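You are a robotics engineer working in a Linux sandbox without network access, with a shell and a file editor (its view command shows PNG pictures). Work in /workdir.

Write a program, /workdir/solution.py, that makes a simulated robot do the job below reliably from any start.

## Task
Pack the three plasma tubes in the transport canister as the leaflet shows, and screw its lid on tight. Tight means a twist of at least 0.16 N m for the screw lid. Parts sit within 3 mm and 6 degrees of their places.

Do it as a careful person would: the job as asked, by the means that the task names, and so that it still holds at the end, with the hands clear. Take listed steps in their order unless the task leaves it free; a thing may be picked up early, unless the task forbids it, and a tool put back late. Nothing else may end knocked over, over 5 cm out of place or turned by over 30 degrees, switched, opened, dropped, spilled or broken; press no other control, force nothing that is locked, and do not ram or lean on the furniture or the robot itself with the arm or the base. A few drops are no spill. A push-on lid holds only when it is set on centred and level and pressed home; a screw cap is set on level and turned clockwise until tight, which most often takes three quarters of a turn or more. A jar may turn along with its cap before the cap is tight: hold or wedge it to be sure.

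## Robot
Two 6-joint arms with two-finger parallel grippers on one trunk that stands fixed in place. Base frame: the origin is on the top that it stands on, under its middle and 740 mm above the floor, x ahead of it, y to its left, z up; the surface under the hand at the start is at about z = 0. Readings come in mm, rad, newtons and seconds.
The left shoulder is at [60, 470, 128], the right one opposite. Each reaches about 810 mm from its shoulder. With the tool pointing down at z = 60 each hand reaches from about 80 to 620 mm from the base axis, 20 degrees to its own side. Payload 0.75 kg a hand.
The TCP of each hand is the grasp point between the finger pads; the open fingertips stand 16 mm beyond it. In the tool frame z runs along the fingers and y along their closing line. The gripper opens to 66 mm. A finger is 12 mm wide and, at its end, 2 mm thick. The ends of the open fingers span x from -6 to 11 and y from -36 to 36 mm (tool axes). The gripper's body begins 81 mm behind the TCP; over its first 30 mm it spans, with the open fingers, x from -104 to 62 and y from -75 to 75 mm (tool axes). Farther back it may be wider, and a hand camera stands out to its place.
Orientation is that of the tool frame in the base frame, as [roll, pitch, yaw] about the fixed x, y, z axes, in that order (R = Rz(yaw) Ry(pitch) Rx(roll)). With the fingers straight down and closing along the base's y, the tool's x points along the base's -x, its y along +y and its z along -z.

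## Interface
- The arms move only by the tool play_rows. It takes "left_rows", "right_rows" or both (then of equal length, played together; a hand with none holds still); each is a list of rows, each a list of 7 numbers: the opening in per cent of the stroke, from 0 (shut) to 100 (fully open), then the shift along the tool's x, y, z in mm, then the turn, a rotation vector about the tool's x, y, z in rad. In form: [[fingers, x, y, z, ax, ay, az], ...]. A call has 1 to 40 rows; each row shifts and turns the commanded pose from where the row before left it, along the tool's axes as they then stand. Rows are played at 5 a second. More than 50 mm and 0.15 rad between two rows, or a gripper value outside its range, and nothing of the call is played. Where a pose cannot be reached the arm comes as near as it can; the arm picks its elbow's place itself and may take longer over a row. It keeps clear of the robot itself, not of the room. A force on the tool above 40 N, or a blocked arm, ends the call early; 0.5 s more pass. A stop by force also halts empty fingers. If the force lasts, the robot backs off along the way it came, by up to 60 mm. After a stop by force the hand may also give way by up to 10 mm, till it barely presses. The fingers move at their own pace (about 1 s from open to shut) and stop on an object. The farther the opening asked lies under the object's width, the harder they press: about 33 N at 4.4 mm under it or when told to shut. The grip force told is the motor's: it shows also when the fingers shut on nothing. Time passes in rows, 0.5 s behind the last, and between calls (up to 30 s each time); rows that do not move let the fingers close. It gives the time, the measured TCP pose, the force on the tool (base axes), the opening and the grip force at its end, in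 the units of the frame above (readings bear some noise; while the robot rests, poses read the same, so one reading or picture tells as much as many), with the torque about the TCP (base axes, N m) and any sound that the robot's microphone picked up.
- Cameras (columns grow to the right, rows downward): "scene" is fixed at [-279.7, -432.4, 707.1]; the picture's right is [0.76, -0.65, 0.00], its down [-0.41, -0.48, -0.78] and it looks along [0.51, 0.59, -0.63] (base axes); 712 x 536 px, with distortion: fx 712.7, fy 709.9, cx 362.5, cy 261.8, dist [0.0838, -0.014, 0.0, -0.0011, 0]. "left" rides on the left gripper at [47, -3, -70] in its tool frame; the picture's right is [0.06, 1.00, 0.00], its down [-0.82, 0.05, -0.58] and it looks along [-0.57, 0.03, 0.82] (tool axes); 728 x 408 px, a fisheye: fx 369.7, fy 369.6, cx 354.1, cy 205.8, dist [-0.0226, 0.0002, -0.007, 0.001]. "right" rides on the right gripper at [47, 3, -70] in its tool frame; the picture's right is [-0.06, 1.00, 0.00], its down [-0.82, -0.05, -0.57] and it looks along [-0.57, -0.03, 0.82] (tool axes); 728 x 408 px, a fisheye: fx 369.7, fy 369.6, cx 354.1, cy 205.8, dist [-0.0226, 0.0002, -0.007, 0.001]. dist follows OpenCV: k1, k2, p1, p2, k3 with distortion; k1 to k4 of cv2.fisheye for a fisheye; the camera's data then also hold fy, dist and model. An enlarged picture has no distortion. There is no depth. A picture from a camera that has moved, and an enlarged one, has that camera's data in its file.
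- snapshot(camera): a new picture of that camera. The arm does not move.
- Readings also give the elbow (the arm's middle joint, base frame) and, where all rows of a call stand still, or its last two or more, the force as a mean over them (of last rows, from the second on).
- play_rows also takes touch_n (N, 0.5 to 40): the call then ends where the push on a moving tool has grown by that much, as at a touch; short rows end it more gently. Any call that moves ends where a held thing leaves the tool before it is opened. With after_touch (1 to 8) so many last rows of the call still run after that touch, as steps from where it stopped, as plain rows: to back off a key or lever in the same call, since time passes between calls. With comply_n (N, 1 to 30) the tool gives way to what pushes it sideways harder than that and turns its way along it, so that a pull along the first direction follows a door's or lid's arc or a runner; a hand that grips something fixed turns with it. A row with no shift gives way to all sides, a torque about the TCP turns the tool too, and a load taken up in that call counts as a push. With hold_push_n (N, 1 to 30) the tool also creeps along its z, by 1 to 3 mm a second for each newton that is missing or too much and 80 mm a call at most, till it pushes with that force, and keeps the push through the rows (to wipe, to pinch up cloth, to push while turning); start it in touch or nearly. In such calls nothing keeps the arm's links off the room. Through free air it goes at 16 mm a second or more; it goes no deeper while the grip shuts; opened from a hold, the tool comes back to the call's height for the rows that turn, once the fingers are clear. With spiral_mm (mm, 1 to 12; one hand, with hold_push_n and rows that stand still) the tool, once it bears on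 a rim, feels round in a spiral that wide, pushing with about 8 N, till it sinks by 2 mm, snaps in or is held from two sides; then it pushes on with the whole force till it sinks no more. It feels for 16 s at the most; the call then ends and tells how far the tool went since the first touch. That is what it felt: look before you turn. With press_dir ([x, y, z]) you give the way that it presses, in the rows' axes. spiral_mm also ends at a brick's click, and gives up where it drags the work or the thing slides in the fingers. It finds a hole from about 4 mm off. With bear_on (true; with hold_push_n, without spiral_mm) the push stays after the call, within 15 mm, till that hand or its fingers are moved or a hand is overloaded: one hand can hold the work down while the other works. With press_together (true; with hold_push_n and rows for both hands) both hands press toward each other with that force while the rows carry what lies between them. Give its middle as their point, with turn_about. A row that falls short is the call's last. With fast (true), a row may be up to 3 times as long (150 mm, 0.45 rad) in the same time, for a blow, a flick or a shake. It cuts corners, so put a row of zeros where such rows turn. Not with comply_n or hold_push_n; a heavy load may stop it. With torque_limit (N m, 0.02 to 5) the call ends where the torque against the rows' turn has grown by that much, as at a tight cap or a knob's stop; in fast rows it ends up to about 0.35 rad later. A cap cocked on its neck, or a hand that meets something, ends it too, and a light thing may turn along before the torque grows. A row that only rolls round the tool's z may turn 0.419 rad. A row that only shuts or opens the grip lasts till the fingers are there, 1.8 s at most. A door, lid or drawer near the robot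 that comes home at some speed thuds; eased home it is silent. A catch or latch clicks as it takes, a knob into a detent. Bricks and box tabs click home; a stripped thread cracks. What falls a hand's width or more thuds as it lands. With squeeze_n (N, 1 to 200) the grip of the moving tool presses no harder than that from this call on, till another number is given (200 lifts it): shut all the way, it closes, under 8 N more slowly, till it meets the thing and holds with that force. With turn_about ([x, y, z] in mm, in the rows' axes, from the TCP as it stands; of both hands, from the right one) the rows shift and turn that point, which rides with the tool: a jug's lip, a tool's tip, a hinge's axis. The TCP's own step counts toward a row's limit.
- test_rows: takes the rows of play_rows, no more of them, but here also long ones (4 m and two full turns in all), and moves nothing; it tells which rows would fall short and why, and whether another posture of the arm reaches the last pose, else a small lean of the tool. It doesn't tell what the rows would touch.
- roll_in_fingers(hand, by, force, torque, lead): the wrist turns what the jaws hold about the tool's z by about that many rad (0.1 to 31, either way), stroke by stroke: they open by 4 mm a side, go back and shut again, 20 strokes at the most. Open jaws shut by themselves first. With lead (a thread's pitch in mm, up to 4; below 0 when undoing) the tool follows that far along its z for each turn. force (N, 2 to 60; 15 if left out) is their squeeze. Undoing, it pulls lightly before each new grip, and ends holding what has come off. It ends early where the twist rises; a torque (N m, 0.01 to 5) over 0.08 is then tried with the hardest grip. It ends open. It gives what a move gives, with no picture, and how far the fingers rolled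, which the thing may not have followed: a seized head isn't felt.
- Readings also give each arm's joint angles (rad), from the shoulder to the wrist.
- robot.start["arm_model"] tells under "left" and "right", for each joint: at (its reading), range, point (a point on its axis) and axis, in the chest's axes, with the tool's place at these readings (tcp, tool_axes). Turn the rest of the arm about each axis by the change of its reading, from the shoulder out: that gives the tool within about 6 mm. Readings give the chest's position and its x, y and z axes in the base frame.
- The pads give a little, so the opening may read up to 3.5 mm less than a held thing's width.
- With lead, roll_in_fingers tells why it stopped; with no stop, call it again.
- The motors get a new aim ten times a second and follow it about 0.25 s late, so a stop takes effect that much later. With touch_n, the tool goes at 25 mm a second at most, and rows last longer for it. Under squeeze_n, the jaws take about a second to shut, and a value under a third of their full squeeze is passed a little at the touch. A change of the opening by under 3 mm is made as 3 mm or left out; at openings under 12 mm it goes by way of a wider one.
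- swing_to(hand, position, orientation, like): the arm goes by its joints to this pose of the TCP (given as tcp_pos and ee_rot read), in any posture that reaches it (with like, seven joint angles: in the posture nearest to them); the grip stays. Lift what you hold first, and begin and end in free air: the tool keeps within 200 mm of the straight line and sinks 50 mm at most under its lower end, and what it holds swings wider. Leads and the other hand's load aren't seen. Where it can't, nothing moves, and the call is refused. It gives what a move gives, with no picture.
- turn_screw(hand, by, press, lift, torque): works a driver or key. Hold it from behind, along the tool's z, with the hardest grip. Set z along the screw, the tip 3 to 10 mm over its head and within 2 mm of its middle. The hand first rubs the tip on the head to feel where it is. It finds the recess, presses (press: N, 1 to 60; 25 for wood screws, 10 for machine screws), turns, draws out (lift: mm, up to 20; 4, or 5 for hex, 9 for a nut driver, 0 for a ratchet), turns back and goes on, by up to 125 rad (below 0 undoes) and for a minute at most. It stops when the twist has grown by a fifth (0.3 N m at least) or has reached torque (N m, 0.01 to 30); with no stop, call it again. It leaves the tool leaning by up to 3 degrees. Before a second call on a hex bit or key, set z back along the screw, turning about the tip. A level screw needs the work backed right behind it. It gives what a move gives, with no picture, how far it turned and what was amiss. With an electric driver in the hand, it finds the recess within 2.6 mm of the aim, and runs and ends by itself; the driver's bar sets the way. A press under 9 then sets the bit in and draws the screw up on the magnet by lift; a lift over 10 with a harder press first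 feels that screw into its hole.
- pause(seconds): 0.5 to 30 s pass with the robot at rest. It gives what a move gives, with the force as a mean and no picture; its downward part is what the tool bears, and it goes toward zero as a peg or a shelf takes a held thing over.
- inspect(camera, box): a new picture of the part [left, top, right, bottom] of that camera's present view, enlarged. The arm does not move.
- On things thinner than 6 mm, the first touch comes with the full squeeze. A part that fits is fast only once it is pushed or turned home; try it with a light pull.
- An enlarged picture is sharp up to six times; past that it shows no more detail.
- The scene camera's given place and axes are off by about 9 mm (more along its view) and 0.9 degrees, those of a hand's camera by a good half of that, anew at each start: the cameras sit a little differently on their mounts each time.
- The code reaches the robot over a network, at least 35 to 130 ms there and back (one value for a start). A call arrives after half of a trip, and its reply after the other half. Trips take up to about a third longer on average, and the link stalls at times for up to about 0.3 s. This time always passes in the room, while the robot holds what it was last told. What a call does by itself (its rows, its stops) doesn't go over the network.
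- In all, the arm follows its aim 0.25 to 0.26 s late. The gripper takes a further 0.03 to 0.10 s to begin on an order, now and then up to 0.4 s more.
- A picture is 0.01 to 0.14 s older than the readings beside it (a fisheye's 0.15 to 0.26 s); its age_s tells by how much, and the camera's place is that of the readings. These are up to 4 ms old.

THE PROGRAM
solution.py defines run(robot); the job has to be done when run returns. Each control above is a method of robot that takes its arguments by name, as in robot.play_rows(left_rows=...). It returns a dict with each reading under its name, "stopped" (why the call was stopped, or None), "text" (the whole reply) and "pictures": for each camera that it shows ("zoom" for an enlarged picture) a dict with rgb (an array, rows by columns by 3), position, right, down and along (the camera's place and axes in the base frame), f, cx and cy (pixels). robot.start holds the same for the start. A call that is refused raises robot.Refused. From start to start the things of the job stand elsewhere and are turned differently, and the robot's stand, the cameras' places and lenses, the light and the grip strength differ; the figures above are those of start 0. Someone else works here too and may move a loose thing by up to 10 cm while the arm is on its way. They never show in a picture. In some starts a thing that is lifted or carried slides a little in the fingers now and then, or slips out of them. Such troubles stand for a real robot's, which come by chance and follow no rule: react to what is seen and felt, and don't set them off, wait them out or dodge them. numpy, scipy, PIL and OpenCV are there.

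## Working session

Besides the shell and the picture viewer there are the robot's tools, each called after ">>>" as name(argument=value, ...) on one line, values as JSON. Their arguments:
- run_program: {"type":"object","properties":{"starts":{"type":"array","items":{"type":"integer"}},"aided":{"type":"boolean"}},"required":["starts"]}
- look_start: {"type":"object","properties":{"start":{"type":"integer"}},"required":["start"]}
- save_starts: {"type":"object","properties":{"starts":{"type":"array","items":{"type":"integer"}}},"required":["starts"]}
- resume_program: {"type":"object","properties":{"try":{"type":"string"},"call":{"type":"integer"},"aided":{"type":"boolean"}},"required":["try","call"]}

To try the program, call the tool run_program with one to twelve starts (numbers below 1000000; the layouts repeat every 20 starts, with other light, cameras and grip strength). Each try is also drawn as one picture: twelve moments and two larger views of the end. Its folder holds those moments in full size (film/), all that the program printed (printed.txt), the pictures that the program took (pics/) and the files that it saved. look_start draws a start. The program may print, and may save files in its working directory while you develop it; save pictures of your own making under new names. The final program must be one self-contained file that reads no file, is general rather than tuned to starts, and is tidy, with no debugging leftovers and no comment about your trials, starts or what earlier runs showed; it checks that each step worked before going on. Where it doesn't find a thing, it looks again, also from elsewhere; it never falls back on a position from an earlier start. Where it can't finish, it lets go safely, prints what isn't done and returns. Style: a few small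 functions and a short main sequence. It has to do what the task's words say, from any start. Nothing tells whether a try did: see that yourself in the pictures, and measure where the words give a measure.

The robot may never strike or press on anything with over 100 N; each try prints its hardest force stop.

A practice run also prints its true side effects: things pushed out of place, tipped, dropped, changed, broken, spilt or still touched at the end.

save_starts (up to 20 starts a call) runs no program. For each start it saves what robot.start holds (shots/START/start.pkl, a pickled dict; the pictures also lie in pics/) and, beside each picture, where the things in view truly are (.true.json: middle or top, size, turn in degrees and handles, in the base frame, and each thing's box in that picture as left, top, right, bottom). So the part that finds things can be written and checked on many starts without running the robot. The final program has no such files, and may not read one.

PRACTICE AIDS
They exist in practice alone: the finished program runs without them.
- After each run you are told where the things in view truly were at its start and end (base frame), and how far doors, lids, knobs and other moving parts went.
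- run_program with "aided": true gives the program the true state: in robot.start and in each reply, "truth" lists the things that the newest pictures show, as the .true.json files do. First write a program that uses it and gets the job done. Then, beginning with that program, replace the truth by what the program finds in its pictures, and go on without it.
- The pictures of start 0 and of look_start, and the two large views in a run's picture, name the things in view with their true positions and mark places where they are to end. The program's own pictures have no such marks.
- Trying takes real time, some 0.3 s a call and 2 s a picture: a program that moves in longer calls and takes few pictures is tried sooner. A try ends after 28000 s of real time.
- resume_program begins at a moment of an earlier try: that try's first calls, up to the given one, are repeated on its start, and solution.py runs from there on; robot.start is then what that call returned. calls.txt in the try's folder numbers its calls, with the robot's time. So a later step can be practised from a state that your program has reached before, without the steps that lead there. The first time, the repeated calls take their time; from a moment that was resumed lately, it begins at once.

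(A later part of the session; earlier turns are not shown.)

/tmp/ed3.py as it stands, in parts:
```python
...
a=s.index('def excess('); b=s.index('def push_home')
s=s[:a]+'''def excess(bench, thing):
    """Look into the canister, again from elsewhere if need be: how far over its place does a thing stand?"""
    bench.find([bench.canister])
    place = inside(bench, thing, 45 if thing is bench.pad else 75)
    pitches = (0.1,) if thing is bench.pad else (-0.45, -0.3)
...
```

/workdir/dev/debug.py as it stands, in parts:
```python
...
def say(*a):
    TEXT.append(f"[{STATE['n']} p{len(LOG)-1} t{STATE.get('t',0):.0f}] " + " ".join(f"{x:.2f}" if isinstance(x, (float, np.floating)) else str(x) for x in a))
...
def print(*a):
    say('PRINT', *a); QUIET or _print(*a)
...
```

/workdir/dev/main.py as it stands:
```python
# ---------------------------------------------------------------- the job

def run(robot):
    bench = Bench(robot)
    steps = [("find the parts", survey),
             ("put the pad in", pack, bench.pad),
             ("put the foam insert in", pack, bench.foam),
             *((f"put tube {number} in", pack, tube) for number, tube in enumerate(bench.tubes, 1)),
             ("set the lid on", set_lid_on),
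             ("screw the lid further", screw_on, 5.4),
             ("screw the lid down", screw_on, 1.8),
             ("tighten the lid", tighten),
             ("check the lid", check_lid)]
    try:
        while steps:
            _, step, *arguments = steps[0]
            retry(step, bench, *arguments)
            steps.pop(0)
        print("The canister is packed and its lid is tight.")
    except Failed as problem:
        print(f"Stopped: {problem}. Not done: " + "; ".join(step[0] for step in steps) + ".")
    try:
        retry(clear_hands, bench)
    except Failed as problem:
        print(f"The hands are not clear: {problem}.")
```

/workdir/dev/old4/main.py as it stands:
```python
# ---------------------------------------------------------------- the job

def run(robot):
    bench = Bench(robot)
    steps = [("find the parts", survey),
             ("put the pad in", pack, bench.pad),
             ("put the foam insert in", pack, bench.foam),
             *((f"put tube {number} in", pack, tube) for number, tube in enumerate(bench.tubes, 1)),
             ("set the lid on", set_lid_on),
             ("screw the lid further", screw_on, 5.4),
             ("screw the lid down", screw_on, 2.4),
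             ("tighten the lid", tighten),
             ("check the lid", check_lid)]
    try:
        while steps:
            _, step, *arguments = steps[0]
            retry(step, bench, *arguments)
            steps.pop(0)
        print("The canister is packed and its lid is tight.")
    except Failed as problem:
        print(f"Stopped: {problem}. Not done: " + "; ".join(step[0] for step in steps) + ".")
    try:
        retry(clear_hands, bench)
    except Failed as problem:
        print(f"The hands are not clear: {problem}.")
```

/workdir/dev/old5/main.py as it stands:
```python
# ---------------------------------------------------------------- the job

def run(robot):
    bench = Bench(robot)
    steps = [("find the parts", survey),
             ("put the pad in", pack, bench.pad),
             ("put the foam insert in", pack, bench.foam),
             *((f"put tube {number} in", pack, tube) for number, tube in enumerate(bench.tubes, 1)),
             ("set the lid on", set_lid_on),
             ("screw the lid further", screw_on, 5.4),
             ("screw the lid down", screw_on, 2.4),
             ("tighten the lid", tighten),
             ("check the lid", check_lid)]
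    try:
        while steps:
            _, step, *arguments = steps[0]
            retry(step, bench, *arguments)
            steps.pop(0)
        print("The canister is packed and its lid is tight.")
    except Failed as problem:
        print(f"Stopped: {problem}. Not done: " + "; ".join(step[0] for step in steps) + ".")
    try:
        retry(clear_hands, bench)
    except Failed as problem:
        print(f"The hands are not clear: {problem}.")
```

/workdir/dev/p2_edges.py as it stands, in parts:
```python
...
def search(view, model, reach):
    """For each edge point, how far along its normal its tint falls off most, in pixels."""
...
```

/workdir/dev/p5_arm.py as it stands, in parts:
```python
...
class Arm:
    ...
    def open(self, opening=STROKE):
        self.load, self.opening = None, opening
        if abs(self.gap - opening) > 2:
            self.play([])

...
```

```bash
cd /workdir && cat > dev/t_slides.py <<'E'
import glob,re,sys,numpy as np,collections
NOM={'pad':14.5,'foam':29,'tube':42.5,'lid':21.5,'canister':27}
cnt=collections.Counter()
for f in sorted(sum((glob.glob(g+'/say.txt') for g in sys.argv[1:]),[])):
    part=None; out=[]; L=open(f).read().split('\n'); drop=False
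    for l in L:
        m=re.search(r'gripped (\w+) (\w+)',l)
        if m: part=m[2]; cnt[part]+=1; t0=int(re.search(r' t(\d+)',l)[1]); drop=False
        if 'DROP' in l: drop=True
        m=re.search(r't(\d+)\]\s+load \[(.*?)\] ax\[(.*?)\]',l)
        if m and part:
            p=np.array(m[2].split(),float); a=np.array(m[3].split(),float)
            if a[2]<-0.93 and (abs(p[2]-NOM[part])>3.5 or abs(p[0]-3.5)>4 or abs(a[0])>0.12): out.append(f"{part} dz{p[2]-NOM[part]:.0f} dx{p[0]-3.5:.0f} a{np.degrees(a[0]):.0f}")
        if 'has left' in l and not drop: out.append(f"{part} OUT after {int(re.search(r' t(\d+)',l)[1])-t0}s")
    if out: print(f[5:-8],'; '.join(out))
print(cnt)
E
python3 dev/t_slides.py 'runs/02[89]_start*' 'runs/03[0-8]_start*' 'runs/04[1-6]_start*' | cut -c1-200
```

```text
028_start40 tube dz13 dx-8 a12; tube dz23 dx-17 a14
028_start58 canister dz-5 dx-0 a0
029_start45 tube dz-2 dx-5 a6
032_start50 pad dz6 dx-0 a1; lid dz4 dx-0 a0
032_start51 foam dz0 dx-5 a14; foam dz6 dx-6 a12
032_start53 lid dz-2 dx5 a-1
032_start54 canister dz10 dx0 a1; foam dz-19 dx-1 a16
032_start57 pad dz0 dx0 a13
032_start64 foam dz7 dx-3 a-2; lid dz5 dx2 a1; lid dz10 dx2 a1; lid dz10 dx2 a1
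033_start62 tube dz-5 dx-1 a1; tube dz-5 dx-0 a1
033_start63 tube dz-4 dx1 a1
033_start64 pad dz-2 dx-1 a14; tube dz10 dx-0 a1
033_start67 tube dz-4 dx-1 a2
033_start73 tube dz4 dx-1 a0
033_start74 pad dz4 dx-1 a2; pad OUT after 14s; pad dz-6 dx0 a-13
033_start76 pad OUT after 14s; pad dz8 dx1 a-1; lid dz6 dx0 a-1
036_start82 tube dz-4 dx1 a1
036_start85 lid dz4 dx0 a-1; lid dz4 dx0 a-1
038_start85 tube dz12 dx-1 a1
038_start86 lid dz4 dx-0 a2
038_start91 tube dz9 dx-0 a1
038_start97 canister dz11 dx1 a0
041_start1 tube dz-4 dx0 a1
041_start10 foam dz5 dx-1 a-0
041_start14 lid dz-16 dx-0 a15
041_start20 canister dz-4 dx0 a-1
041_start25 tube dz-4 dx0 a1
042_start10 foam dz4 dx-2 a-2
042_start16 foam dz4 dx0 a1; foam dz4 dx0 a1; foam dz4 dx0 a1
042_start19 foam dz8 dx-3 a5; foam dz8 dx-3 a5
042_start25 foam dz6 dx-2 a1; foam dz6 dx-2 a-0; foam dz6 dx-2 a-0; foam dz6 dx-2 a-0; foam dz6 dx-2 a1; foam dz6 dx-2 a1
043_start29 pad dz4 dx0 a0
044_start29 pad OUT after 12s; lid dz4 dx1 a1
044_start35 pad OUT after 10s
045_start100 lid dz4 dx-0 a0
045_start104 lid dz5 dx-0 a-0
045_start105 tube dz-4 dx-0 a1
046_start112 lid dz-1 dx-1 a11
046_start114 foam dz6 dx-0 a1; lid dz-15 dx-2 a15
046_start115 tube dz-4 dx-1 a1
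046_start117 tube dz-5 dx1 a0; tube dz-5 dx-1 a2
Counter({'lid': 337, 'tube': 303, 'pad': 121, 'foam': 115, 'canister': 48})
```

```bash
cd /workdir && ls dev && wc -l dev/p*.py dev/main.py && cat dev/build.sh
```

```text
build.sh
core.py
debug.py
exp0.py
exp_reach.py
exp_reach2.py
fitkin.py
inject.py
inject2.py
kin0.py
layouts.py
leaf.py
lg.py
loads.py
main.py
main_ease.py
main_foam.py
main_leaf.py
main_lid.py
main_moved.py
multi.py
mv.py
old
old3
old4
old5
p1_geometry.py
p2_edges.py
p3_parts.py
p4_find.py
p5_arm.py
p6_bench.py
p7_handle.py
p8_pack.py
plan.py
plot.py
sheet.py
show.sh
sub.py
t_base.py
t_close.py
t_disp.py
t_drop.py
t_leaf.py
t_leaf2.py
t_leaf3.py
t_leaf4.py
t_leaf5.py
t_moves.py
t_phys.py
t_plan.py
t_servo.py
t_slides.py
truecam.py
vis0.py
  155 dev/p1_geometry.py
  173 dev/p2_edges.py
   83 dev/p3_parts.py
  123 dev/p4_find.py
  271 dev/p5_arm.py
  285 dev/p6_bench.py
  267 dev/p7_handle.py
  327 dev/p8_pack.py
    6 dev/plan.py
   14 dev/plot.py
   25 dev/main.py
 1729 total
#!/bin/bash
# build.sh main.py [final]
cd /workdir
if [ "$2" = final ]; then cat dev/p[0-9]_*.py $1 > solution.py; else cat dev/p[0-9]_*.py $1 dev/debug.py > solution.py; fi
python3 -m py_compile solution.py && wc -l solution.py
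```

```bash
cd /workdir && cat dev/p6_bench.py
```

```text
# ---------------------------------------------------------------- the bench: what lies where, and room to move

Solid = namedtuple("Solid", "pose radius half")
Plan = namedtuple("Plan", "cost frames bend")
YAWS = np.arange(24) * np.pi / 12
SAFE_HEIGHT = 118.0                        # over everything on the table but the lid on the canister
BOARD_HEIGHT = 14.0
VANTAGES = [(80, 230, 0, -0.2), (110, 90, 0, -0.1), (190, 300, np.pi / 2, -0.3), (200, 150, 0, 0.15)]
REACH = 525.0                              # from a shoulder, for a tool that points down over the canister


def post(low, high, radius):
    low, high = np.array(low, float), np.array(high, float)
    return Solid(pose((low + high) / 2, turn_onto(Z, high - low)), radius, norm(high - low) / 2)


STAND = [post([0, 0, 0], [0, 0, 80], 46), post([-15, 0, 80], [-130, 0, 440], 32)]
STAND += [post([60, y, 0], [60, y, top], radius) for y in (470, -470) for radius, top in ((105, 22), (66, 175))]


def gap_to(solid, points):
    local = apply(inv(solid.pose), points)
    return np.maximum(norm(local[..., :2], axis=-1) - solid.radius, np.abs(local[..., 2]) - solid.half)


def corners(solid):
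    return apply(solid.pose, surface([(solid.radius, z) for z in np.linspace(-solid.half, solid.half, 9)], 24))


def gap_to_robot(points):
    """How far points are from the room that the arms leave round their feet and the stand."""
    feet = [norm(points - [60, y, 30], axis=1).min() - 120 for y in (470, -470)]
    return min(*feet, *(gap_to(solid, points).min() - 10 for solid in STAND[:2]))


def in_reach(places, margin=0.0):
    """Whether both hands can work over the canister at these places, clear of the stand and the leaflet."""
    far = np.max([norm((places - shoulder(side))[..., :2], axis=-1) for side in (1, -1)], 0)
    return (far < REACH - margin) & (places[..., 0] > 100 + margin) & (places[..., 0] < 220 - margin)


class Thing:
    """A part of the job: the ways in which it may lie about, and its pose while that is known."""

    def __init__(self, side, *lies):
        self.side, self.lies, self.lie, self.pose = side, lies, lies[0], None

    @property
    def part(self):
        return self.lie.part

    @property
    def place(self):
        if self.pose is None:
            raise Missing(f"the place of the {self.part.name} is not known")
        return self.pose[:3, 3]

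    def note(self, frame):
        """Note a pose that was seen. What can only stand upright is taken to do so; a fallen tube lies on the table."""
        patch = self.part.patch * Z
        self.pose = pose(apply(frame, patch) - patch) if len(self.lie.axes) == 1 else frame
        if self.lie is FALLEN_TUBE:
            self.pose = shifted(frame, max(TUBE.radius - apply(frame, patch)[2], 0) * Z)


class Bench:
    """The arms and the things on the table."""

    def __init__(self, robot):
        self.left, self.right = Arm(robot, "left"), Arm(robot, "right")
        self.canister, self.lid = Thing(1, LOOSE_CANISTER), Thing(1, LOOSE_LID, LID_ON_CANISTER, LID_ON_TUBES)
        self.pad, self.foam = Thing(-1, LOOSE_PAD, PAD_ON_RIM), Thing(-1, LOOSE_FOAM, FOAM_ON_RIM)
        self.tubes = [Thing(-1, STANDING_TUBE, FALLEN_TUBE, TUBE_ON_FOAM) for _ in range(3)]
        self.things = [self.canister, *self.tubes, self.pad, self.foam, self.lid]
        self.rack, self.covered = [], np.zeros(TABLE.shape[:2], bool)
        self.leaflet = pose(2000 * X)              # nowhere near, till it has been seen
        self.packed, self.holes = [], pose()
        self.visited, self.shunned = pose(), []    # the last pose gone to, and those after which a step failed

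    def arms(self, side):
        """Both arms, the one on that side first."""
        return [self.left, self.right][::-1 if side > 0 else 1]

    def free_arms(self, side):
        return [arm for arm in self.arms(side) if arm.calibrated and not arm.load]

    def holder(self, thing):
        """The arm that holds a thing, if one does."""
        return next((arm for arm in self.arms(1) if arm.load is thing), None)

    def filled(self):
        """How many of the foam's holes hold a tube."""
        return sum(tube in self.packed for tube in self.tubes)

    def contents(self, canister):
        """What stands out of the canister when it has that pose."""
        if self.foam not in self.packed or canister is None:
            return []
        rim = canister[:3, 3] + CANISTER.half * Z
        return [post(rim, rim + 8 * Z, 22.5)] + [post(rim, rim + 39 * Z, 20)] * (self.filled() > 0)

    def solids(self, but=None, rack=True):
        """What is in the way, apart from a thing that is being dealt with."""
        things = [Solid(thing.pose, thing.part.radius, thing.part.half) for thing in self.things
                  if thing.pose is not None and thing is not but]
        return things + self.contents(self.canister.pose) * (but is not self.canister) + self.rack * rack + STAND

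    # ---- room

    def floor(self, points):
        """The height of the table or a board under points."""
        i, j = np.moveaxis(np.clip((points - TABLE[0, 0])[..., :2] / 2, 0, np.array(TABLE.shape[:2]) - 1), -1, 0)
        return BOARD_HEIGHT * self.covered[i.astype(int), j.astype(int)]

    def gap_to_leaflet(self, points):
        """How far each point is from the wedge that the leaflet and its prop fill, with a margin."""
        x, y, z = np.moveaxis(apply(inv(self.leaflet), points), -1, 0)
        depth, half_width, height = SHEET[2]
        before = (depth * z - height * x) / np.hypot(depth, height)
        return np.max([before, np.abs(y) - half_width, z - height], 0) - 10

    def rate(self, arm, frames, bend, opening, but):
        """The cost of working in these poses: it grows near joint limits, other things and earlier failures."""
        joints = np.array([arm.joints(frame, bend) for frame in frames])
        ease = min(map(slack, joints))
        if ease < 0 or np.abs(joints - joints[0]).max() > 1.5:
            return np.inf
        points = np.vstack([apply(frame, hand_points(opening)) for frame in frames])
        room = min((gap_to(solid, points).min() for solid in self.solids(but)
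                    if gap_to(solid, frames[0][:3, 3]) < 220), default=np.inf)
        leaflet = self.gap_to_leaflet(points).min()
        room = min(room, gap_to_robot(points), leaflet)
        if min(room, points[:, 2].min()) < -1:
            return np.inf
        return (4 * np.exp(-room / 5) + min(np.exp(-(points[:, 2] - self.floor(points)).min() / 3), 4)
                + np.exp(-leaflet / 20) + np.exp(-ease / 0.15)
                + 0.1 * np.abs(joints[0] - arm.q)[3:].sum() + (bend < 0)
                + sum(np.exp(-norm((frames[0] - old) * [1, 1, 1, 0.015]) / 0.6) for old in self.shunned))

    def choose(self, arm, options, opening, but=None):
        """The cheapest of some options, each a list of poses that belong together."""
        return min((Plan(self.rate(arm, frames, bend, opening, but), frames, bend)
                    for frames in options for bend in (1, -1)), key=lambda plan: plan.cost)

    def free_place(self, thing, near, allowed):
        """The nearest of the allowed places where a thing can stand on the bare table."""
        room = 2 * np.minimum(cv2.distanceTransform((~self.covered).astype(np.uint8), cv2.DIST_L2, 5), 100)
        for gap in [gap_to(solid, TABLE + 20 * Z) for solid in self.solids(thing)] + [self.gap_to_leaflet(TABLE)]:
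            room = np.minimum(room, gap - 25)
        cost = norm((TABLE - near)[..., :2], axis=-1) + 10 * np.maximum(thing.part.size + 4 - room, 0)
        return TABLE[allowed][np.argmin(cost[allowed])]

    # ---- travelling

    def travel(self, arm, goal, bend=1):
        """Go to a pose by a way on which the hand and its load pass over everything and round the stand."""
        points = np.vstack([hand_points(arm.gap)[::3]] + ([arm.load.part.hull(arm.held)] if arm.load else []))
        safe = max([SAFE_HEIGHT] + [solid.pose[2, 3] + solid.half + 10 for solid in self.solids()[:-len(STAND)]])
        routes = []
        for height, detour in itertools.product(range(130, 330, 10), (0, 0.15, 0.3)):
            ends = [shifted(frame, Z * max(height - frame[2, 3], 0)) for frame in (arm.pose(), goal)]
            first, last = arm.joints(ends[0]), arm.joints(ends[1], bend)
            path = np.linspace(first, last, 20) - detour * np.eye(6)[0]
            swept = np.vstack([apply(arm.pose(q), points) for q in path])
            room = min(swept[:, 2].min() - safe, self.gap_to_leaflet(swept).min() - 10, gap_to_robot(swept) - 5)
            stations = [path[0], path[-1], last] if detour else [last]
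            routes.append((min(room, 0) - height / 50 - 10 * detour, ends[0], stations))
        _, above, stations = max(routes, key=lambda route: route[0])
        if norm(above - arm.pose()) > 1:
            arm.move(above)
        for joints in stations:
            arm.sweep(joints)
        if norm((goal - arm.pose())[:3, 3]) > 5:
            arm.move(goal)

    def park(self, arm):
        goal = pose([190, -380 * arm.side, 240], downward(0))
        if norm(goal - arm.pose()) > 30:
            self.travel(arm, goal)

    def go(self, arm, goal, bend=1):
        """Travel, with the other arm out of the way."""
        self.visited = goal
        self.park(self.arms(-arm.side)[0])
        self.travel(arm, goal, bend)

    def go_best(self, arm, options, opening, purpose, but=None):
        """Go to the first pose of the best option, and give all its poses."""
        plan = self.choose(arm, options, opening, but)
        if plan.cost == np.inf:
            raise Failed(f"the {arm.name} hand has no room to {purpose}")
        self.go(arm, plan.frames[0], plan.bend)
        return plan.frames

    # ---- looking

    def look(self, arm, centre, radius, but=None):
        """A view of a ball, without what the load and nearer things hide of it."""
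        view = arm.look(centre, radius)
        for solid in self.solids(but):
            if norm((solid.pose[:3, 3] - view.eye)[:2]) < norm((centre - view.eye)[:2]) and gap_to(solid, centre) > 15:
                view.hide(corners(solid))
        if arm.load:
            view.hide(arm.load.part.hull(arm.load_pose()))
        return view

    def locate(self, view, thing, part, guess, reach):
        """Fit a thing's edges within reach of a guess, but for those that its contents hide."""
        fits, hidden = [], view.hidden
        for height in range(-12, 13, 4):
            view.hidden = hidden.copy()
            start, _ = best_shift(view, part.edges, guess, grid(reach, 1.5, (height,)))
            for solid in self.contents(start) if thing is self.canister else []:
                view.hide(corners(solid))
            fits.append(refine(view, part, start))
        found = max(fits, key=lambda found: found.share - abs((found.pose - guess)[2, 3]) / 200)
        return right_way_up(view, part, found)

    def track(self, arm, thing, reach=20):
        """Look at a thing that is about where it was, and note its pose. Fails if it is not there."""
        view = self.look(arm, thing.place, thing.part.size + reach, thing)
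        found = self.locate(view, thing, thing.part, thing.pose, reach)
        if found.share < 0.6 or found.visible < 0.35:
            thing.pose = None
            raise Failed(f"the {thing.part.name} is not where it was")
        thing.note(found.pose)
        return found.pose

    def examine(self, arm, thing, lie, spot, yaws, reach=24):
        """Take a closer look at a spot, and note the thing's pose if it lies there."""
        options = [[viewpoint(spot, yaw, pitch)] for yaw in yaws for pitch in (0, -0.3)]
        plan = self.choose(arm, options, STROKE)
        if plan.cost < np.inf:
            self.go(arm, plan.frames[0], plan.bend)
            view = self.look(arm, spot, lie.part.size + reach, thing)
            found = self.locate(view, thing, lie.part, scan(view, lie, spot, reach), 12)
            patch = apply(found.pose, lie.part.patch * Z)
            alone = lie.perched or all(gap_to(solid, patch) > 0 for solid in self.solids(rack=False))
            if alone and found.share > 0.75 and found.visible > 0.45 and abs(patch[2] - lie.height) < 0.7 * reach:
                thing.lie = lie
                thing.note(found.pose)

    def overview(self, arm, vantage):
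        x, y, yaw, pitch = vantage
        self.go(arm, pose([x, -y * arm.side, 250], downward(yaw * arm.side, pitch)))
        arm.open()
        return arm.look(np.array([150, -0.8 * y * arm.side, 0]), 330)

    def hide_known(self, view):
        for solid in self.solids(rack=False):
            view.hide(corners(solid), 2)

    def likely_spots(self, view, lie):
        if lie.perched and self.canister.pose is not None:
            return [self.canister.place * [1, 1, 0] + lie.height * Z]
        self.hide_known(view)
        return spots(view, lie)

    def look_round(self, arm, number, things, reach):
        """Look from a vantage point, and examine the spots at which the things seem to lie."""
        view = self.overview(arm, VANTAGES[number])
        yaws = arm.side * (-0.6, 0.6, -1.8, 1.8)[number] + np.array([-0.6, 0, 0.6])
        for thing, lie in [(thing, lie) for thing in things for lie in thing.lies]:
            for spot in self.likely_spots(view, lie)[:2 + number] if thing.pose is None else []:
                if thing.pose is None:
                    self.examine(arm, thing, lie, spot, arm.heading(spot) + yaws, reach)

    def find(self, things, arms=None, reach=24):
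        """Search the table with an empty hand, from one vantage point after the other."""
        def missing():
            return [thing for thing in things if thing.pose is None and not self.holder(thing)]
        for number, arm in itertools.product(range(len(VANTAGES)), arms or self.free_arms(things[0].side)):
            if missing():
                self.look_round(arm, number, missing(), reach)
        if missing():
            raise Missing("not found: " + ", ".join(thing.part.name for thing in missing()))


def viewpoint(place, yaw, pitch, height=150):
    """A pose of the tool from which its camera sees a place well."""
    axes = downward(yaw, pitch)
    start = place + 30 * axes[:, 0]
    return pose(start + axes[:, 2] * (max(height, place[2] + 75) - start[2]) / axes[2, 2], axes)
```

```bash
cd /workdir && cat dev/p7_handle.py
```

```text
# ---------------------------------------------------------------- getting ready

def retry(step, bench, *arguments, times=10):
    """Do a step; where it fails, say so and do it again from the state it left, in another way if there is one."""
    bench.shunned = []
    for _ in range(times - 1):
        try:
            return step(bench, *arguments)
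        except Failed as problem:
            print(f"{problem}; trying again")
            bench.shunned.append(bench.visited)
    return step(bench, *arguments)


def find_mount(bench, arm, vantages):
    x, y, yaw, pitch = next(vantages)
    bench.travel(arm, pose([x, -y * arm.side, 250], downward(yaw * arm.side, pitch)))
    arm.find_mount()


def calibrate(bench, arm):
    """Look at the canister from several sides and make the arm's model agree with that."""
    canister, sightings = bench.canister, []
    canister.pose = None
    bench.find([canister], [arm], reach=56)
    for yaw, pitch in (0, -0.3), (-0.9, -0.3), (-1.5, 0), (0.9, -0.3), (0, -0.6), (0.5, 0), (-0.5, -0.55):
        frame = viewpoint(canister.place + 10 * Z, arm.heading(canister.place) + arm.side * yaw, pitch, 140)
        if bench.rate(arm, [frame], 1, STROKE, None) < np.inf:
            bench.go(arm, frame)
            sightings.append((arm.q.copy(), inv(arm.pose()) @ bench.track(arm, canister, 16 if sightings else 36)))
            canister.pose, twist = arm.calibrate(sightings)
    if len(sightings) < 3:
        raise Failed(f"the {arm.name} hand gets too few views of the canister")
    arm.mount, arm.calibrated = twist @ arm.mount, True
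    return canister.place


def agree(bench, arms, places):
    """Correct the first joints, so that both arms see the canister in the same place."""
    if norm(places[0] - places[1]) < 30:
        bench.canister.note(pose(np.mean(places, 0)))
        for arm, place in zip(arms, places):
            arm.offsets[0] += arm.side * (arm.heading(bench.canister.place) - arm.heading(place))


def find_leaflet(bench, arm):
    """Note where the leaflet stands, so that the hands can keep clear of it."""
    for y, yaw in (120, 0.2), (40, 0), (200, 0.2), (120, 0.5), (200, -0.2):
        bench.go(arm, pose([150, -y * arm.side, 290], downward(yaw * arm.side, -0.35)))
        found = find_sheet(arm.look(np.array([330, 0, 20]), 400))
        if found.share > 0.85 and found.visible > 0.35:
            bench.leaflet = shifted(spin(np.arctan2(found.pose[1, 0], found.pose[0, 0])), found.pose[:3, 3] * [1, 1, 0])
            return


def survey_side(bench, arm):
    """Find the leaflet, and the parts, the rack and the boards on an arm's side."""
    find_leaflet(bench, arm)
    with suppress(Missing):                # the other arm may yet see them
        bench.find([thing for thing in bench.things if thing.side == arm.side], [arm])
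    view = bench.overview(arm, VANTAGES[0])
    bench.hide_known(view)
    bench.covered |= boards(view) & (TABLE[..., 1] * arm.side < 40)
    bench.rack = [post(tube.place * [1, 1, 0], tube.place * [1, 1, 0] + 38 * Z, 25)
                  for tube in bench.tubes if tube.pose is not None and tube.part is RACKED_TUBE]


def survey(bench):
    """Calibrate both arms and find the things. The arm nearer to the canister brings it into the other's reach."""
    canister = bench.canister
    for arm in bench.left, bench.right:
        retry(find_mount, bench, arm, iter(VANTAGES), times=len(VANTAGES))
    bench.find([canister], bench.arms(1), reach=56)
    near, far = bench.arms(-canister.place[1])
    calibrate(bench, near)
    survey_side(bench, near)
    retry(bring_in_reach, bench, canister)
    agree(bench, [near, far], [canister.place, calibrate(bench, far)])
    survey_side(bench, far)
    bench.find(bench.things)


# ---------------------------------------------------------------- picking up and putting down

def standoff(part, held):
    """The shift back along the fingers that brings their tips clear of a part."""
    return pose(-Z * (TIP + 8 - part.hull(held)[:, 2].min()))


def approach(part, frame, held):
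    """The poses for gripping a part: to look from, to start from, to grip in and to lift to."""
    grip = frame @ inv(held)
    start = grip @ standoff(part, held)
    return [start @ pose([12, 0, -25]), start, grip, shifted(grip, 60 * Z)]


def grasp(bench, arm, thing, held, plan):
    arm.open(thing.part.opening)
    bench.go(arm, plan.frames[0], plan.bend)
    close_on(bench, arm, thing, held, plan)


def close_on(bench, arm, thing, held, plan):
    """Look at a thing once more, and shut the fingers on it."""
    part, before = thing.part, thing.pose
    bench.track(arm, thing)
    if angle(before[:3, 2], thing.pose[:3, 2]) > 12 * DEG or norm(before[:3, 3] - thing.place) > 15:
        raise Failed(f"the {part.name} lies differently")
    _, start, grip, _ = approach(part, realigned(plan.frames[2] @ held, thing.pose), held)
    arm.settle(start)
    arm.move(grip, 8, free=False)
    arm.grip(part.squeeze)
    if not 1.2 * part.radius < arm.gap < 2 * part.radius + 4:
        let_go(arm, part, held)
        raise Failed(f"the fingers missed the {part.name}")


def let_go(arm, part, held):
    """Open the fingers and draw them back. If the canister's mouth keeps them from opening, lift them out first."""
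    arm.open(part.opening)
    for _ in range(4):
        if arm.gap < min(part.opening, 2 * CANISTER.radius) - 3:
            arm.open(arm.gap - 4)
            arm.move(shifted(arm.pose(), 3 * Z), free=False)
            arm.open(part.opening)
    arm.move(arm.pose() @ standoff(part, held) @ pose(-5 * Z), 12, free=False)


def pry(arm):
    """Rock the lid just above its board, in case it sticks on the board's ring."""
    foot = arm.load_pose() @ pose(-LID.half * Z)
    hand = inv(foot) @ arm.pose()
    for tilt in (0, 0), (13, 0), (-13, 0), (0, 13), (0, -13), (0, 0):
        arm.move(shifted(nudged(foot, np.r_[0, 0, 0, tilt, 0]) @ hand, 8 * Z), free=False)


def take(bench, arm, thing, held, plan):
    """Grip a thing and lift it a little."""
    grasp(bench, arm, thing, held, plan)
    frame, thing.pose = thing.pose, None
    arm.load, arm.held, arm.attempts = thing, held, 0
    if thing.part is LID and 5 < LID.foot(frame) < 25 and frame[2, 2] > 0.95:
        pry(arm)
    if thing.part is RACKED_TUBE:
        thing.lie = FALLEN_TUBE
        arm.move(arm.pose() @ pose(-20 * Z), 6, free=False)
    arm.move(shifted(arm.pose(), 18 * Z), 8, free=False)


def check_load(arm):
    """See how the load sits in the fingers."""
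    part = arm.load.part
    view = arm.look(arm.load_pose()[:3, 3], part.size + 14)
    found = find_in_fingers(view, part, arm.pose(), arm.held, arm.gap)
    if found.share > 0.6:
        arm.held = realigned(arm.held, inv(arm.pose()) @ found.pose)
    return found.share > 0.6


def ways_to_stand(part, place, arm, held):
    """The options for putting a load on the table: upright if it can be, else on its side."""
    tilt = 0 if held[2, 2] < (-0.9 if part is TUBE else -0.3) else np.pi / 2 * np.sign(held[0, 2])
    frames = [pose(place, turn(Z * yaw) @ turn(-Y * tilt)) for yaw in YAWS]
    if tilt and part is TUBE:              # it is easiest to take with its cap toward the arm
        frames = [frame for frame in frames if frame[:3, 2] @ around(arm.heading(place)) < -0.5]
    frames = [shifted(frame, -part.foot(frame) * Z) @ inv(held) for frame in frames]
    return [[shifted(frame, 30 * Z), frame, frame @ standoff(part, held)] for frame in frames]


def stand(arm, level=0.0):
    """Lower the load till its foot is on the table, or at that level, and let go of it."""
    thing = arm.load
    check_load(arm)
    arm.descend(shifted(arm.pose(), (level - thing.part.foot(arm.load_pose())) * Z))
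    arm.relax()
    thing.note(arm.load_pose())
    let_go(arm, thing.part, arm.held)


def put_down(bench, arm, place):
    thing = arm.load
    options = ways_to_stand(thing.part, place, arm, arm.held)
    bench.go_best(arm, options, thing.part.opening, f"put the {thing.part.name} down")
    stand(arm)


def plan_grasp(bench, arms, thing, pitches, next_options):
    """The arm, hold and plan for the best grasp after which one of next_options(arm, held) is possible."""
    best = None, None, Plan(np.inf, None, 1)
    for arm in arms:
        for pitch in pitches:
            held = holding(thing.part, pitch * DEG)
            options = [approach(thing.part, thing.pose @ spin(yaw), held) for yaw in YAWS]
            plan = bench.choose(arm, options, thing.part.opening, thing)
            if plan.cost < best[2].cost:
                cost = plan.cost + bench.choose(arm, next_options(arm, held), thing.part.opening, thing).cost
                best = min(best, (arm, held, plan._replace(cost=cost + abs(pitch) / 40)), key=lambda way: way[2].cost)
        if best[0]:
            break
    return best


def spare_place(bench, thing, near):
    """A free place near another where the nearer arm can turn a thing over."""
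    out = norm((TABLE - shoulder(-np.sign(near[1])))[..., :2], axis=-1)
    allowed = (out > 230) & (out < 420) & (TABLE[..., 0] > 70) & (TABLE[..., 0] < 230) & (norm(TABLE, axis=-1) > 120)
    return bench.free_place(thing, near, allowed)


def turn_up(bench, thing):
    """Pick a thing up and set it down again, nearer to upright."""
    place = spare_place(bench, thing, thing.place)
    for pitches in (0, 15, -15, 30, -30, 45, -45, 60, -60), (120, -120, 135, -135, 150, -150), (90, -90):
        arm, held, plan = plan_grasp(bench, bench.arms(-thing.place[1]), thing, pitches,
                                     partial(ways_to_stand, thing.part, place))
        if arm:
            take(bench, arm, thing, held, plan)
            return put_down(bench, arm, place)
    raise Failed(f"no hand gets at the {thing.part.name}")


def bring_in_reach(bench, thing, level=0.0, leeway=0.0):
    """Find the canister and move it, if need be, to where both hands can work over it.

    The thing to grip is the canister itself or its screwed-on lid, whose foot belongs at that level.
    """
    if bench.holder(thing):
        stand(bench.holder(thing), level)
    bench.find([thing])
    if in_reach(thing.place, -leeway):
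        return
    part, held = thing.part, holding(thing.part)
    goal = pose(bench.free_place(thing, thing.place, in_reach(TABLE, 12)) + (level + part.half) * Z)
    options = [approach(part, thing.pose @ spin(yaw), held) + [goal @ spin(yaw) @ inv(held)] for yaw in YAWS]
    plans = [(bench.choose(arm, options, STROKE, thing), arm) for arm in bench.free_arms(1)]
    plan, arm = min(plans, key=lambda pair: pair[0].cost)
    if plan.cost < np.inf:
        take(bench, arm, thing, held, plan)
        arm.move(shifted(plan.frames[-1], 18 * Z), 10)
        stand(arm, level)


def fetch(bench, thing):
    """Get a thing into a hand so that it can go into or onto the canister; gives the arm."""
    for _ in range(4):
        bench.find([thing])
        arm = bench.holder(thing)
        if arm or not thing.lie.perched:
            bring_in_reach(bench, bench.canister)
        elif bench.canister.pose is None:
            bench.canister.note(pose(thing.place * [1, 1, 0] + CANISTER.half * Z))
        if arm:
            arm.attempts += 1
            options = ways_in(bench, thing, arm, arm.held)
            if arm.attempts < 4 and bench.choose(arm, options, arm.gap, bench.canister).cost < np.inf:
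                return arm
            put_down(bench, arm, spare_place(bench, thing, arm.load_pose()[:3, 3]))
        pitches = (30, 45, 60) if thing.part is TUBE else (0,)
        arm, held, plan = plan_grasp(bench, bench.arms(-thing.place[1]), thing, pitches,
                                     partial(ways_in, bench, thing))
        if arm:
            take(bench, arm, thing, held, plan)
            return arm
        turn_up(bench, thing)
    raise Failed(f"the {thing.part.name} does not stay upright")
```

```bash
cd /workdir && cat dev/p8_pack.py dev/main.py
```

```text
# ---------------------------------------------------------------- packing

HOMES = {PAD.name: PAD_HOME, FOAM.name: FOAM_HOME, TUBE.name: TUBE_HOME}
LOWEST_TIPS = {PAD.name: 64, FOAM.name: 68, TUBE.name: 103}      # clear of the rim and of the other tubes
TIGHT = 0.36                               # N m: well over the 0.16 asked, as the wrist's friction blurs the reading
WOUND_BACK = 2.6                           # the wrist's roll at the start of a stroke on the lid


def foam_stance(lean=18, shift=-4.5):
    """The foam, leaning by so many degrees on one edge of its foot and shifted toward that edge."""
    edge = pose([FOAM.radius, 0, -FOAM.half])
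    return shifted(edge, shift * X) @ pose(axes=turn(lean * DEG * Y)) @ inv(edge)


def inside(bench, thing, height):
    """The point at a height over the canister's foot, on the line along which a thing goes in."""
    point = bench.canister.place + (height - CANISTER.half) * Z
    if thing in bench.tubes:
        point += apply(bench.holes, HOLES[bench.filled() - (thing in bench.packed)]) * [1, 1, 0]
    return point


def entry_height(bench, thing):
    return FOAM_HOME + FOAM.half if thing in bench.tubes else 2 * CANISTER.half


def carry_height(bench):
    """The height of a load's foot at which it clears what stands in the canister, even if it slides a little."""
    return TUBE_HOME + TUBE.half + 28 if bench.filled() else SAFE_HEIGHT


def ways_in(bench, thing, arm, held):
    """The options for bringing a thing in: the poses to look at the canister from, and at the entry."""
    part, entry, options = thing.part, inside(bench, thing, entry_height(bench, thing)), []
    for yaw in [arm.heading(entry) + WOUND_BACK] if thing is bench.lid else YAWS:
        upright = pose(entry + part.half * Z, turn(Z * yaw))
        frames = [upright @ inv(held)] + [upright @ foam_stance() @ inv(held)] * (part is FOAM)
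        for side in 1, -1:
            beside = pose(entry, frames[0][:3, :3]) @ pose(Y * side * max(3.8 * part.radius, 60))
            rise = carry_height(bench) - part.foot(beside @ held)
            options.append([beside @ pose(Z * rise / beside[2, 2]), *frames])
    return options


def see_holes(bench, arm):
    """Find how the foam in the canister is turned, and see that the tubes packed so far are still in it."""
    view = bench.look(arm, inside(bench, bench.foam, 85), 45, bench.canister)
    foam = spun(view, shifted(bench.holes, inside(bench, bench.foam, FOAM_HOME)), bench.filled())
    if any(purple_caps(view, foam)[:bench.filled()] < 0.3):
        raise Failed("a packed tube is not seen in the canister")
    model = partial(packed_edges, filled=bench.filled())
    guesses = [best_shift(view, model, foam @ spin(a * DEG), grid(1.5, 0.75), 0.8) for a in range(-30, 31, 2)]
    found = fit(view, model, likeliest(guesses, 1)[0], 1.5, 1, 5).pose
    bench.holes = spin(np.arctan2(found[1, 0], found[0, 0]))


def bring_over(bench, arm):
    """Bring the load to just over its entry, by what the camera sees of it and of the canister.

    Gives the tool's pose as a function of the height of the load's foot.
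    """
    thing, held, holes = arm.load, arm.held, bench.holes
    options = ways_in(bench, thing, arm, held)
    frames = bench.go_best(arm, options, arm.gap, f"bring the {thing.part.name} in", bench.canister)
    if not check_load(arm) or angle(held[:3, 2], arm.held[:3, 2]) > 12 * DEG:
        raise Failed(f"the {thing.part.name} is not where it was in the fingers")
    bench.track(arm, bench.canister)
    if bench.foam in bench.packed:
        see_holes(bench, arm)
    if thing in bench.tubes and angle(holes[:3, 0], bench.holes[:3, 0]) > 15 * DEG:
        raise Failed("the foam insert has turned")

    def at(foot, stance=foam_stance() if thing is bench.foam else pose()):
        upright = pose(inside(bench, thing, foot + thing.part.half), (frames[1] @ held)[:3, :3])
        return upright @ stance @ inv(arm.held)
    arm.move(at(carry_height(bench)))
    arm.move(at(entry_height(bench, thing) + 14))
    arm.settle(at(entry_height(bench, thing) + 4))
    return at


def lower(arm, goal):
    """Lower the load; if it catches on the way, lift it again."""
    start = arm.pose()
    if not arm.descend(goal):
        arm.move(shifted(start, 10 * Z), 8, free=False)
        raise Failed(f"the {arm.load.part.name} caught on the way in")


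def insert(bench, arm):
    """Put the load in as deep as the fingers can go, and let it slide the rest of the way."""
    thing, at = arm.load, bring_over(bench, arm)
    if thing is bench.foam:                # it fits closely: dip one edge in, then stand it up against the wall
        dipped = entry_height(bench, thing) - 6.5
        lower(arm, at(dipped))
        for stance in foam_stance(13, 1), foam_stance(0, 4):
            at = partial(at, stance=stance)
            arm.move(at(dipped), 1.5, free=False)
    tips = apply(at(0), hand_points(arm.gap))[:, 2].min() - inside(bench, thing, 0)[2]
    lower(arm, at(max(LOWEST_TIPS[thing.part.name] - tips, HOMES[thing.part.name] - thing.part.half)))
    let_go(arm, thing.part, arm.held)


def pad_excess(bench, arm):
    """How far over its place the pad's yellow ends on the canister's far wall; None if there is none."""
    view = bench.look(arm, bench.canister.place, 55, bench.canister)
    away = np.arctan2(*(bench.canister.place - view.eye)[1::-1]) + np.linspace(-0.5, 0.5, 9)
    heights = np.arange(10, 80.0)
    wall = np.array([inside(bench, bench.pad, height) + 23 * around(away) for height in heights])
    yellow = np.median(np.nan_to_num(view.tint_at(wall, YELLOW)), 1)
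    fall = yellow[:-6] - yellow[6:]
    return heights[np.argmax(fall)] + 3 - PAD_HOME - PAD.half if fall.max() > 0.15 else None


def top_excess(bench, arm, thing):
    """How far over its place the foam or the last tube stands; None if it is not there."""
    view, part = bench.look(arm, inside(bench, thing, 90), 50, bench.canister), thing.part
    home, yaws = inside(bench, thing, HOMES[part.name]), np.arange(0, 120 if part is FOAM else 1, 12) * DEG

    def top(eye):
        model = part.edges(eye)
        return only(model, model.points[:, 2] > 22)
    for heights, shift, tilt in ([-1, 1], 1.5, 1), (range(6, 45, 6), 4, 8):
        fits = [fit(view, top, shifted(spin(yaw), home + up * Z), shift, tilt) for up in heights for yaw in yaws]
        found = max(fits, key=lambda found: found.share)
        off = apply(found.pose, part.half * Z) - home - part.half * Z
        if found.share > 0.7 and norm(off[:2]) < 10:       # not the tube beside it
            return off @ view.axes[:, 1] / view.axes[2, 1]
    return None


def excess(bench, thing):
    """Look into the canister, again from elsewhere if need be: how far over its place does a thing stand?"""
    try:
        bench.find([bench.canister])
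    except Missing:
        return None                        # the thing may lie on the canister and hide it
    place = inside(bench, thing, 45 if thing is bench.pad else 75)
    pitches = (0.1,) if thing is bench.pad else (-0.45, -0.3)
    for turns, arm in itertools.product([(0, -0.3, 0.3, -0.9, 0.9), (-0.6, 0.6, -1.3, 1.3)], bench.arms(thing.side)):
        facing = np.arctan2(*(bench.canister.place - place)[1::-1]) if thing in bench.tubes else arm.heading(place)
        options = [[viewpoint(place, facing + yaw, pitch)] for yaw in turns for pitch in pitches]
        plan = bench.choose(arm, options, STROKE)
        if plan.cost < np.inf:
            bench.go(arm, plan.frames[0], plan.bend)
            arm.open()
            bench.track(arm, bench.canister)
            high = pad_excess(bench, arm) if thing is bench.pad else top_excess(bench, arm, thing)
            if thing is bench.foam:
                see_holes(bench, arm)
            if high is not None:
                return high
    return None


def push_home(bench, thing, high):
    """Push a thing that stands too high down with the shut fingers, gently and while it gives way."""
    arm = bench.arms(thing.side)[0]
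    top = inside(bench, thing, HOMES[thing.part.name] + thing.part.half + high + TIP)
    frames = [pose(top, downward(yaw)) @ pose(-PAD_X * X) for yaw in YAWS]
    arm.grip(5)
    bench.go_best(arm, [[shifted(frame, 22 * Z), frame] for frame in frames], 0, "push", bench.canister)
    start = arm.pose()
    arm.descend(shifted(start, -(high + 22) * Z))
    arm.move(start, free=False)


def pack(bench, thing):
    """Put a thing in the canister, and see that it sits in its place."""
    if thing not in bench.packed:
        try:
            insert(bench, fetch(bench, thing))
        except Missing as problem:
            if bench.holder(thing) or thing.pose is not None:
                raise
            print(f"{problem}; looking in the canister")
        bench.packed.append(thing)
    high = excess(bench, thing)
    if high is None or high > (22 if thing is bench.foam else 40):
        bench.packed.remove(thing)
        raise Failed(f"the {thing.part.name} is not in the canister")
    if high > 3 and thing is not bench.pad:     # the foam will push the pad down
        push_home(bench, thing, high)
        raise Failed(f"the {thing.part.name} stood {high:.0f} mm too high")


# ---------------------------------------------------------------- the lid

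def stroke(bench, arm, held, middle, sweep):
    """Turn the lid clockwise while pressing it down, and let go of it."""
    axes = realigned(arm.pose() @ held, pose())[:3, :3]
    try:
        arm.press([pose(middle - THREAD * a * Z, turn(-Z * a) @ axes) @ inv(held)
                   for a in np.linspace(0, sweep, int(sweep / 0.12))], 12)
    finally:
        bench.lid.note(arm.pose() @ held)
        arm.relax()
        let_go(arm, LID, held)


def set_lid_on(bench):
    """Set the lid on the canister, and start it on its thread."""
    lid = bench.lid
    bench.find([lid])
    if lid.lie is LID_ON_CANISTER:
        return screw_on(bench, 5.4)
    arm = fetch(bench, lid)
    if not arm.descend(bring_over(bench, arm)(LID_SET_ON - LID.half - 1)):
        check_load(arm)                    # it has slid down in the fingers, or the turn will centre it
    lid.lie = LID_ON_CANISTER
    stroke(bench, arm, arm.held, inside(bench, lid, LID_SET_ON), 5.4)


def screw_on(bench, sweep):
    """Take a new grip on the lid with the wrist wound back, and turn it further."""
    lid, held = bench.lid, holding(LID)
    lid.lies, bench.canister.pose = (LID_ON_CANISTER,), None     # from now on the lid stands for both
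    bench.find([lid])
    for arm in bench.arms(1):
        frames = approach(LID, lid.pose @ spin(arm.heading(lid.place) + min(WOUND_BACK, sweep / 2)), held)
        plan = bench.choose(arm, [frames[:3]], STROKE, lid)
        if plan.cost < np.inf:
            grasp(bench, arm, lid, held, plan)
            return stroke(bench, arm, held, lid.place, sweep)
    raise Failed("no hand gets at the lid on the canister")


def side_hold(lid, yaw):
    """The poses for holding the canister from the side, under the lid's rim: to look from, start from and grip in."""
    axes = downward(yaw, -57 * DEG)
    grip = pose(lid.place + (18 - LID_HOME) * Z, axes) @ pose([-PAD_X, 0, -10])
    return [shifted(grip @ pose(-55 * Z), 30 * Z), grip @ pose(-40 * Z), grip]


def plan_tightening(bench, held):
    """The best way for one hand to hold the canister while the other twists the lid from above."""
    lid, ways = bench.lid, []
    for holder, twister in bench.arms(1), bench.arms(-1):
        for slant in np.linspace(-0.9, 0.9, 13):
            yaw = holder.heading(lid.place) + slant
            hold = bench.choose(holder, [side_hold(lid, yaw)], STROKE, lid)
            frames = approach(LID, lid.pose @ spin(yaw - np.pi), held)[:3]
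            twist = bench.choose(twister, [frames + [shifted(frames[0], 90 * around(yaw))]], STROKE, lid)
            ways.append((hold.cost + twist.cost + 2 * abs(slant), holder, hold, twister, twist, yaw))
    cost, *way = min(ways, key=lambda way: way[0])
    if cost == np.inf:
        raise Failed("there is no room to hold the canister")
    return way


def twist_tight(arm):
    """Turn the gripped lid in short strokes till the wrist's torque shows that it is tight; gives that torque."""
    steps = arm.aim[5] + arm.side * np.linspace(-0.125, 0.125, 13)
    arm.open()
    arm.roll_to(steps[0] - 0.05 * arm.side)
    arm.roll_to(steps[0])
    idle, peaks = arm.torque, []
    while len(peaks) < 60:
        arm.grip(LID.squeeze)
        peaks.append(0)
        for joint in steps[1:]:
            arm.roll_to(joint)
            peaks[-1] = max(peaks[-1], arm.torque - idle)
            if peaks[-1] > TIGHT:
                break
        arm.roll_to(arm.q[5])
        arm.open()
        if peaks[-1] > TIGHT or sum(peak > 0.7 * TIGHT for peak in peaks) > 3:     # or the fingers slip
            return peaks[-1]
        arm.roll_to(steps[0])
    raise Failed("the lid does not get tight")


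def tighten(bench):
    """Hold the canister with one hand and twist the lid tight with the other."""
    lid, held = bench.lid, holding(LID._replace(depth=14))
    bring_in_reach(bench, lid, LID_HOME - LID.half, leeway=10)
    holder, hold, twister, twist, yaw = plan_tightening(bench, held)
    aside = twist.frames[-1]
    holder.open()
    twister.open()
    bench.go(holder, hold.frames[0], hold.bend)
    bench.track(holder, lid)
    _, start, grip = side_hold(lid, yaw)
    holder.settle(start)
    try:
        holder.move(grip, 8, free=False)
        holder.grip(LID.squeeze)
        if holder.gap < 1.7 * CANISTER.radius:
            raise Failed("the fingers missed the canister")
        holder.press([holder.pose()], 3)
        bench.travel(twister, aside, twist.bend)
        try:
            twister.move(twist.frames[0])
            close_on(bench, twister, lid, held, twist)
            print(f"The lid has taken a twist of {twist_tight(twister):.2f} N m.")
        finally:
            let_go(twister, LID, held)
            twister.move(aside)
            bench.park(twister)
    finally:
        holder.relax()
        holder.open()
        holder.move(start, 12, free=False)
        holder.move(hold.frames[0])


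def check_lid(bench):
    """See that the lid sits level and all the way down."""
    lid, arm = bench.lid, bench.right
    bench.find([lid])
    options = [[viewpoint(lid.place, arm.heading(lid.place) + yaw, -0.4)] for yaw in np.arange(-1, 1.1, 0.5)]
    bench.go_best(arm, options, STROKE, "look at the lid")
    seen = bench.track(arm, lid)
    if seen[2, 3] > LID_HOME + 4 or angle(seen[:3, 2], Z) > 5 * DEG:
        raise Failed("the lid is not screwed down level")


def clear_hands(bench):
    """Put down whatever is still held, and take both hands away."""
    for arm in bench.arms(-1):
        if arm.load:
            put_down(bench, arm, spare_place(bench, arm.load, arm.load_pose()[:3, 3]))
        bench.park(arm)
        arm.open()


# ---------------------------------------------------------------- the job

def run(robot):
    bench = Bench(robot)
    steps = [("find the parts", survey),
             ("put the pad in", pack, bench.pad),
             ("put the foam insert in", pack, bench.foam),
             *((f"put tube {number} in", pack, tube) for number, tube in enumerate(bench.tubes, 1)),
             ("set the lid on", set_lid_on),
             ("screw the lid further", screw_on, 5.4),
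             ("screw the lid down", screw_on, 1.8),
             ("tighten the lid", tighten),
             ("check the lid", check_lid)]
    try:
        while steps:
            _, step, *arguments = steps[0]
            retry(step, bench, *arguments)
            steps.pop(0)
        print("The canister is packed and its lid is tight.")
    except Failed as problem:
        print(f"Stopped: {problem}. Not done: " + "; ".join(step[0] for step in steps) + ".")
    try:
        retry(clear_hands, bench)
    except Failed as problem:
        print(f"The hands are not clear: {problem}.")
```

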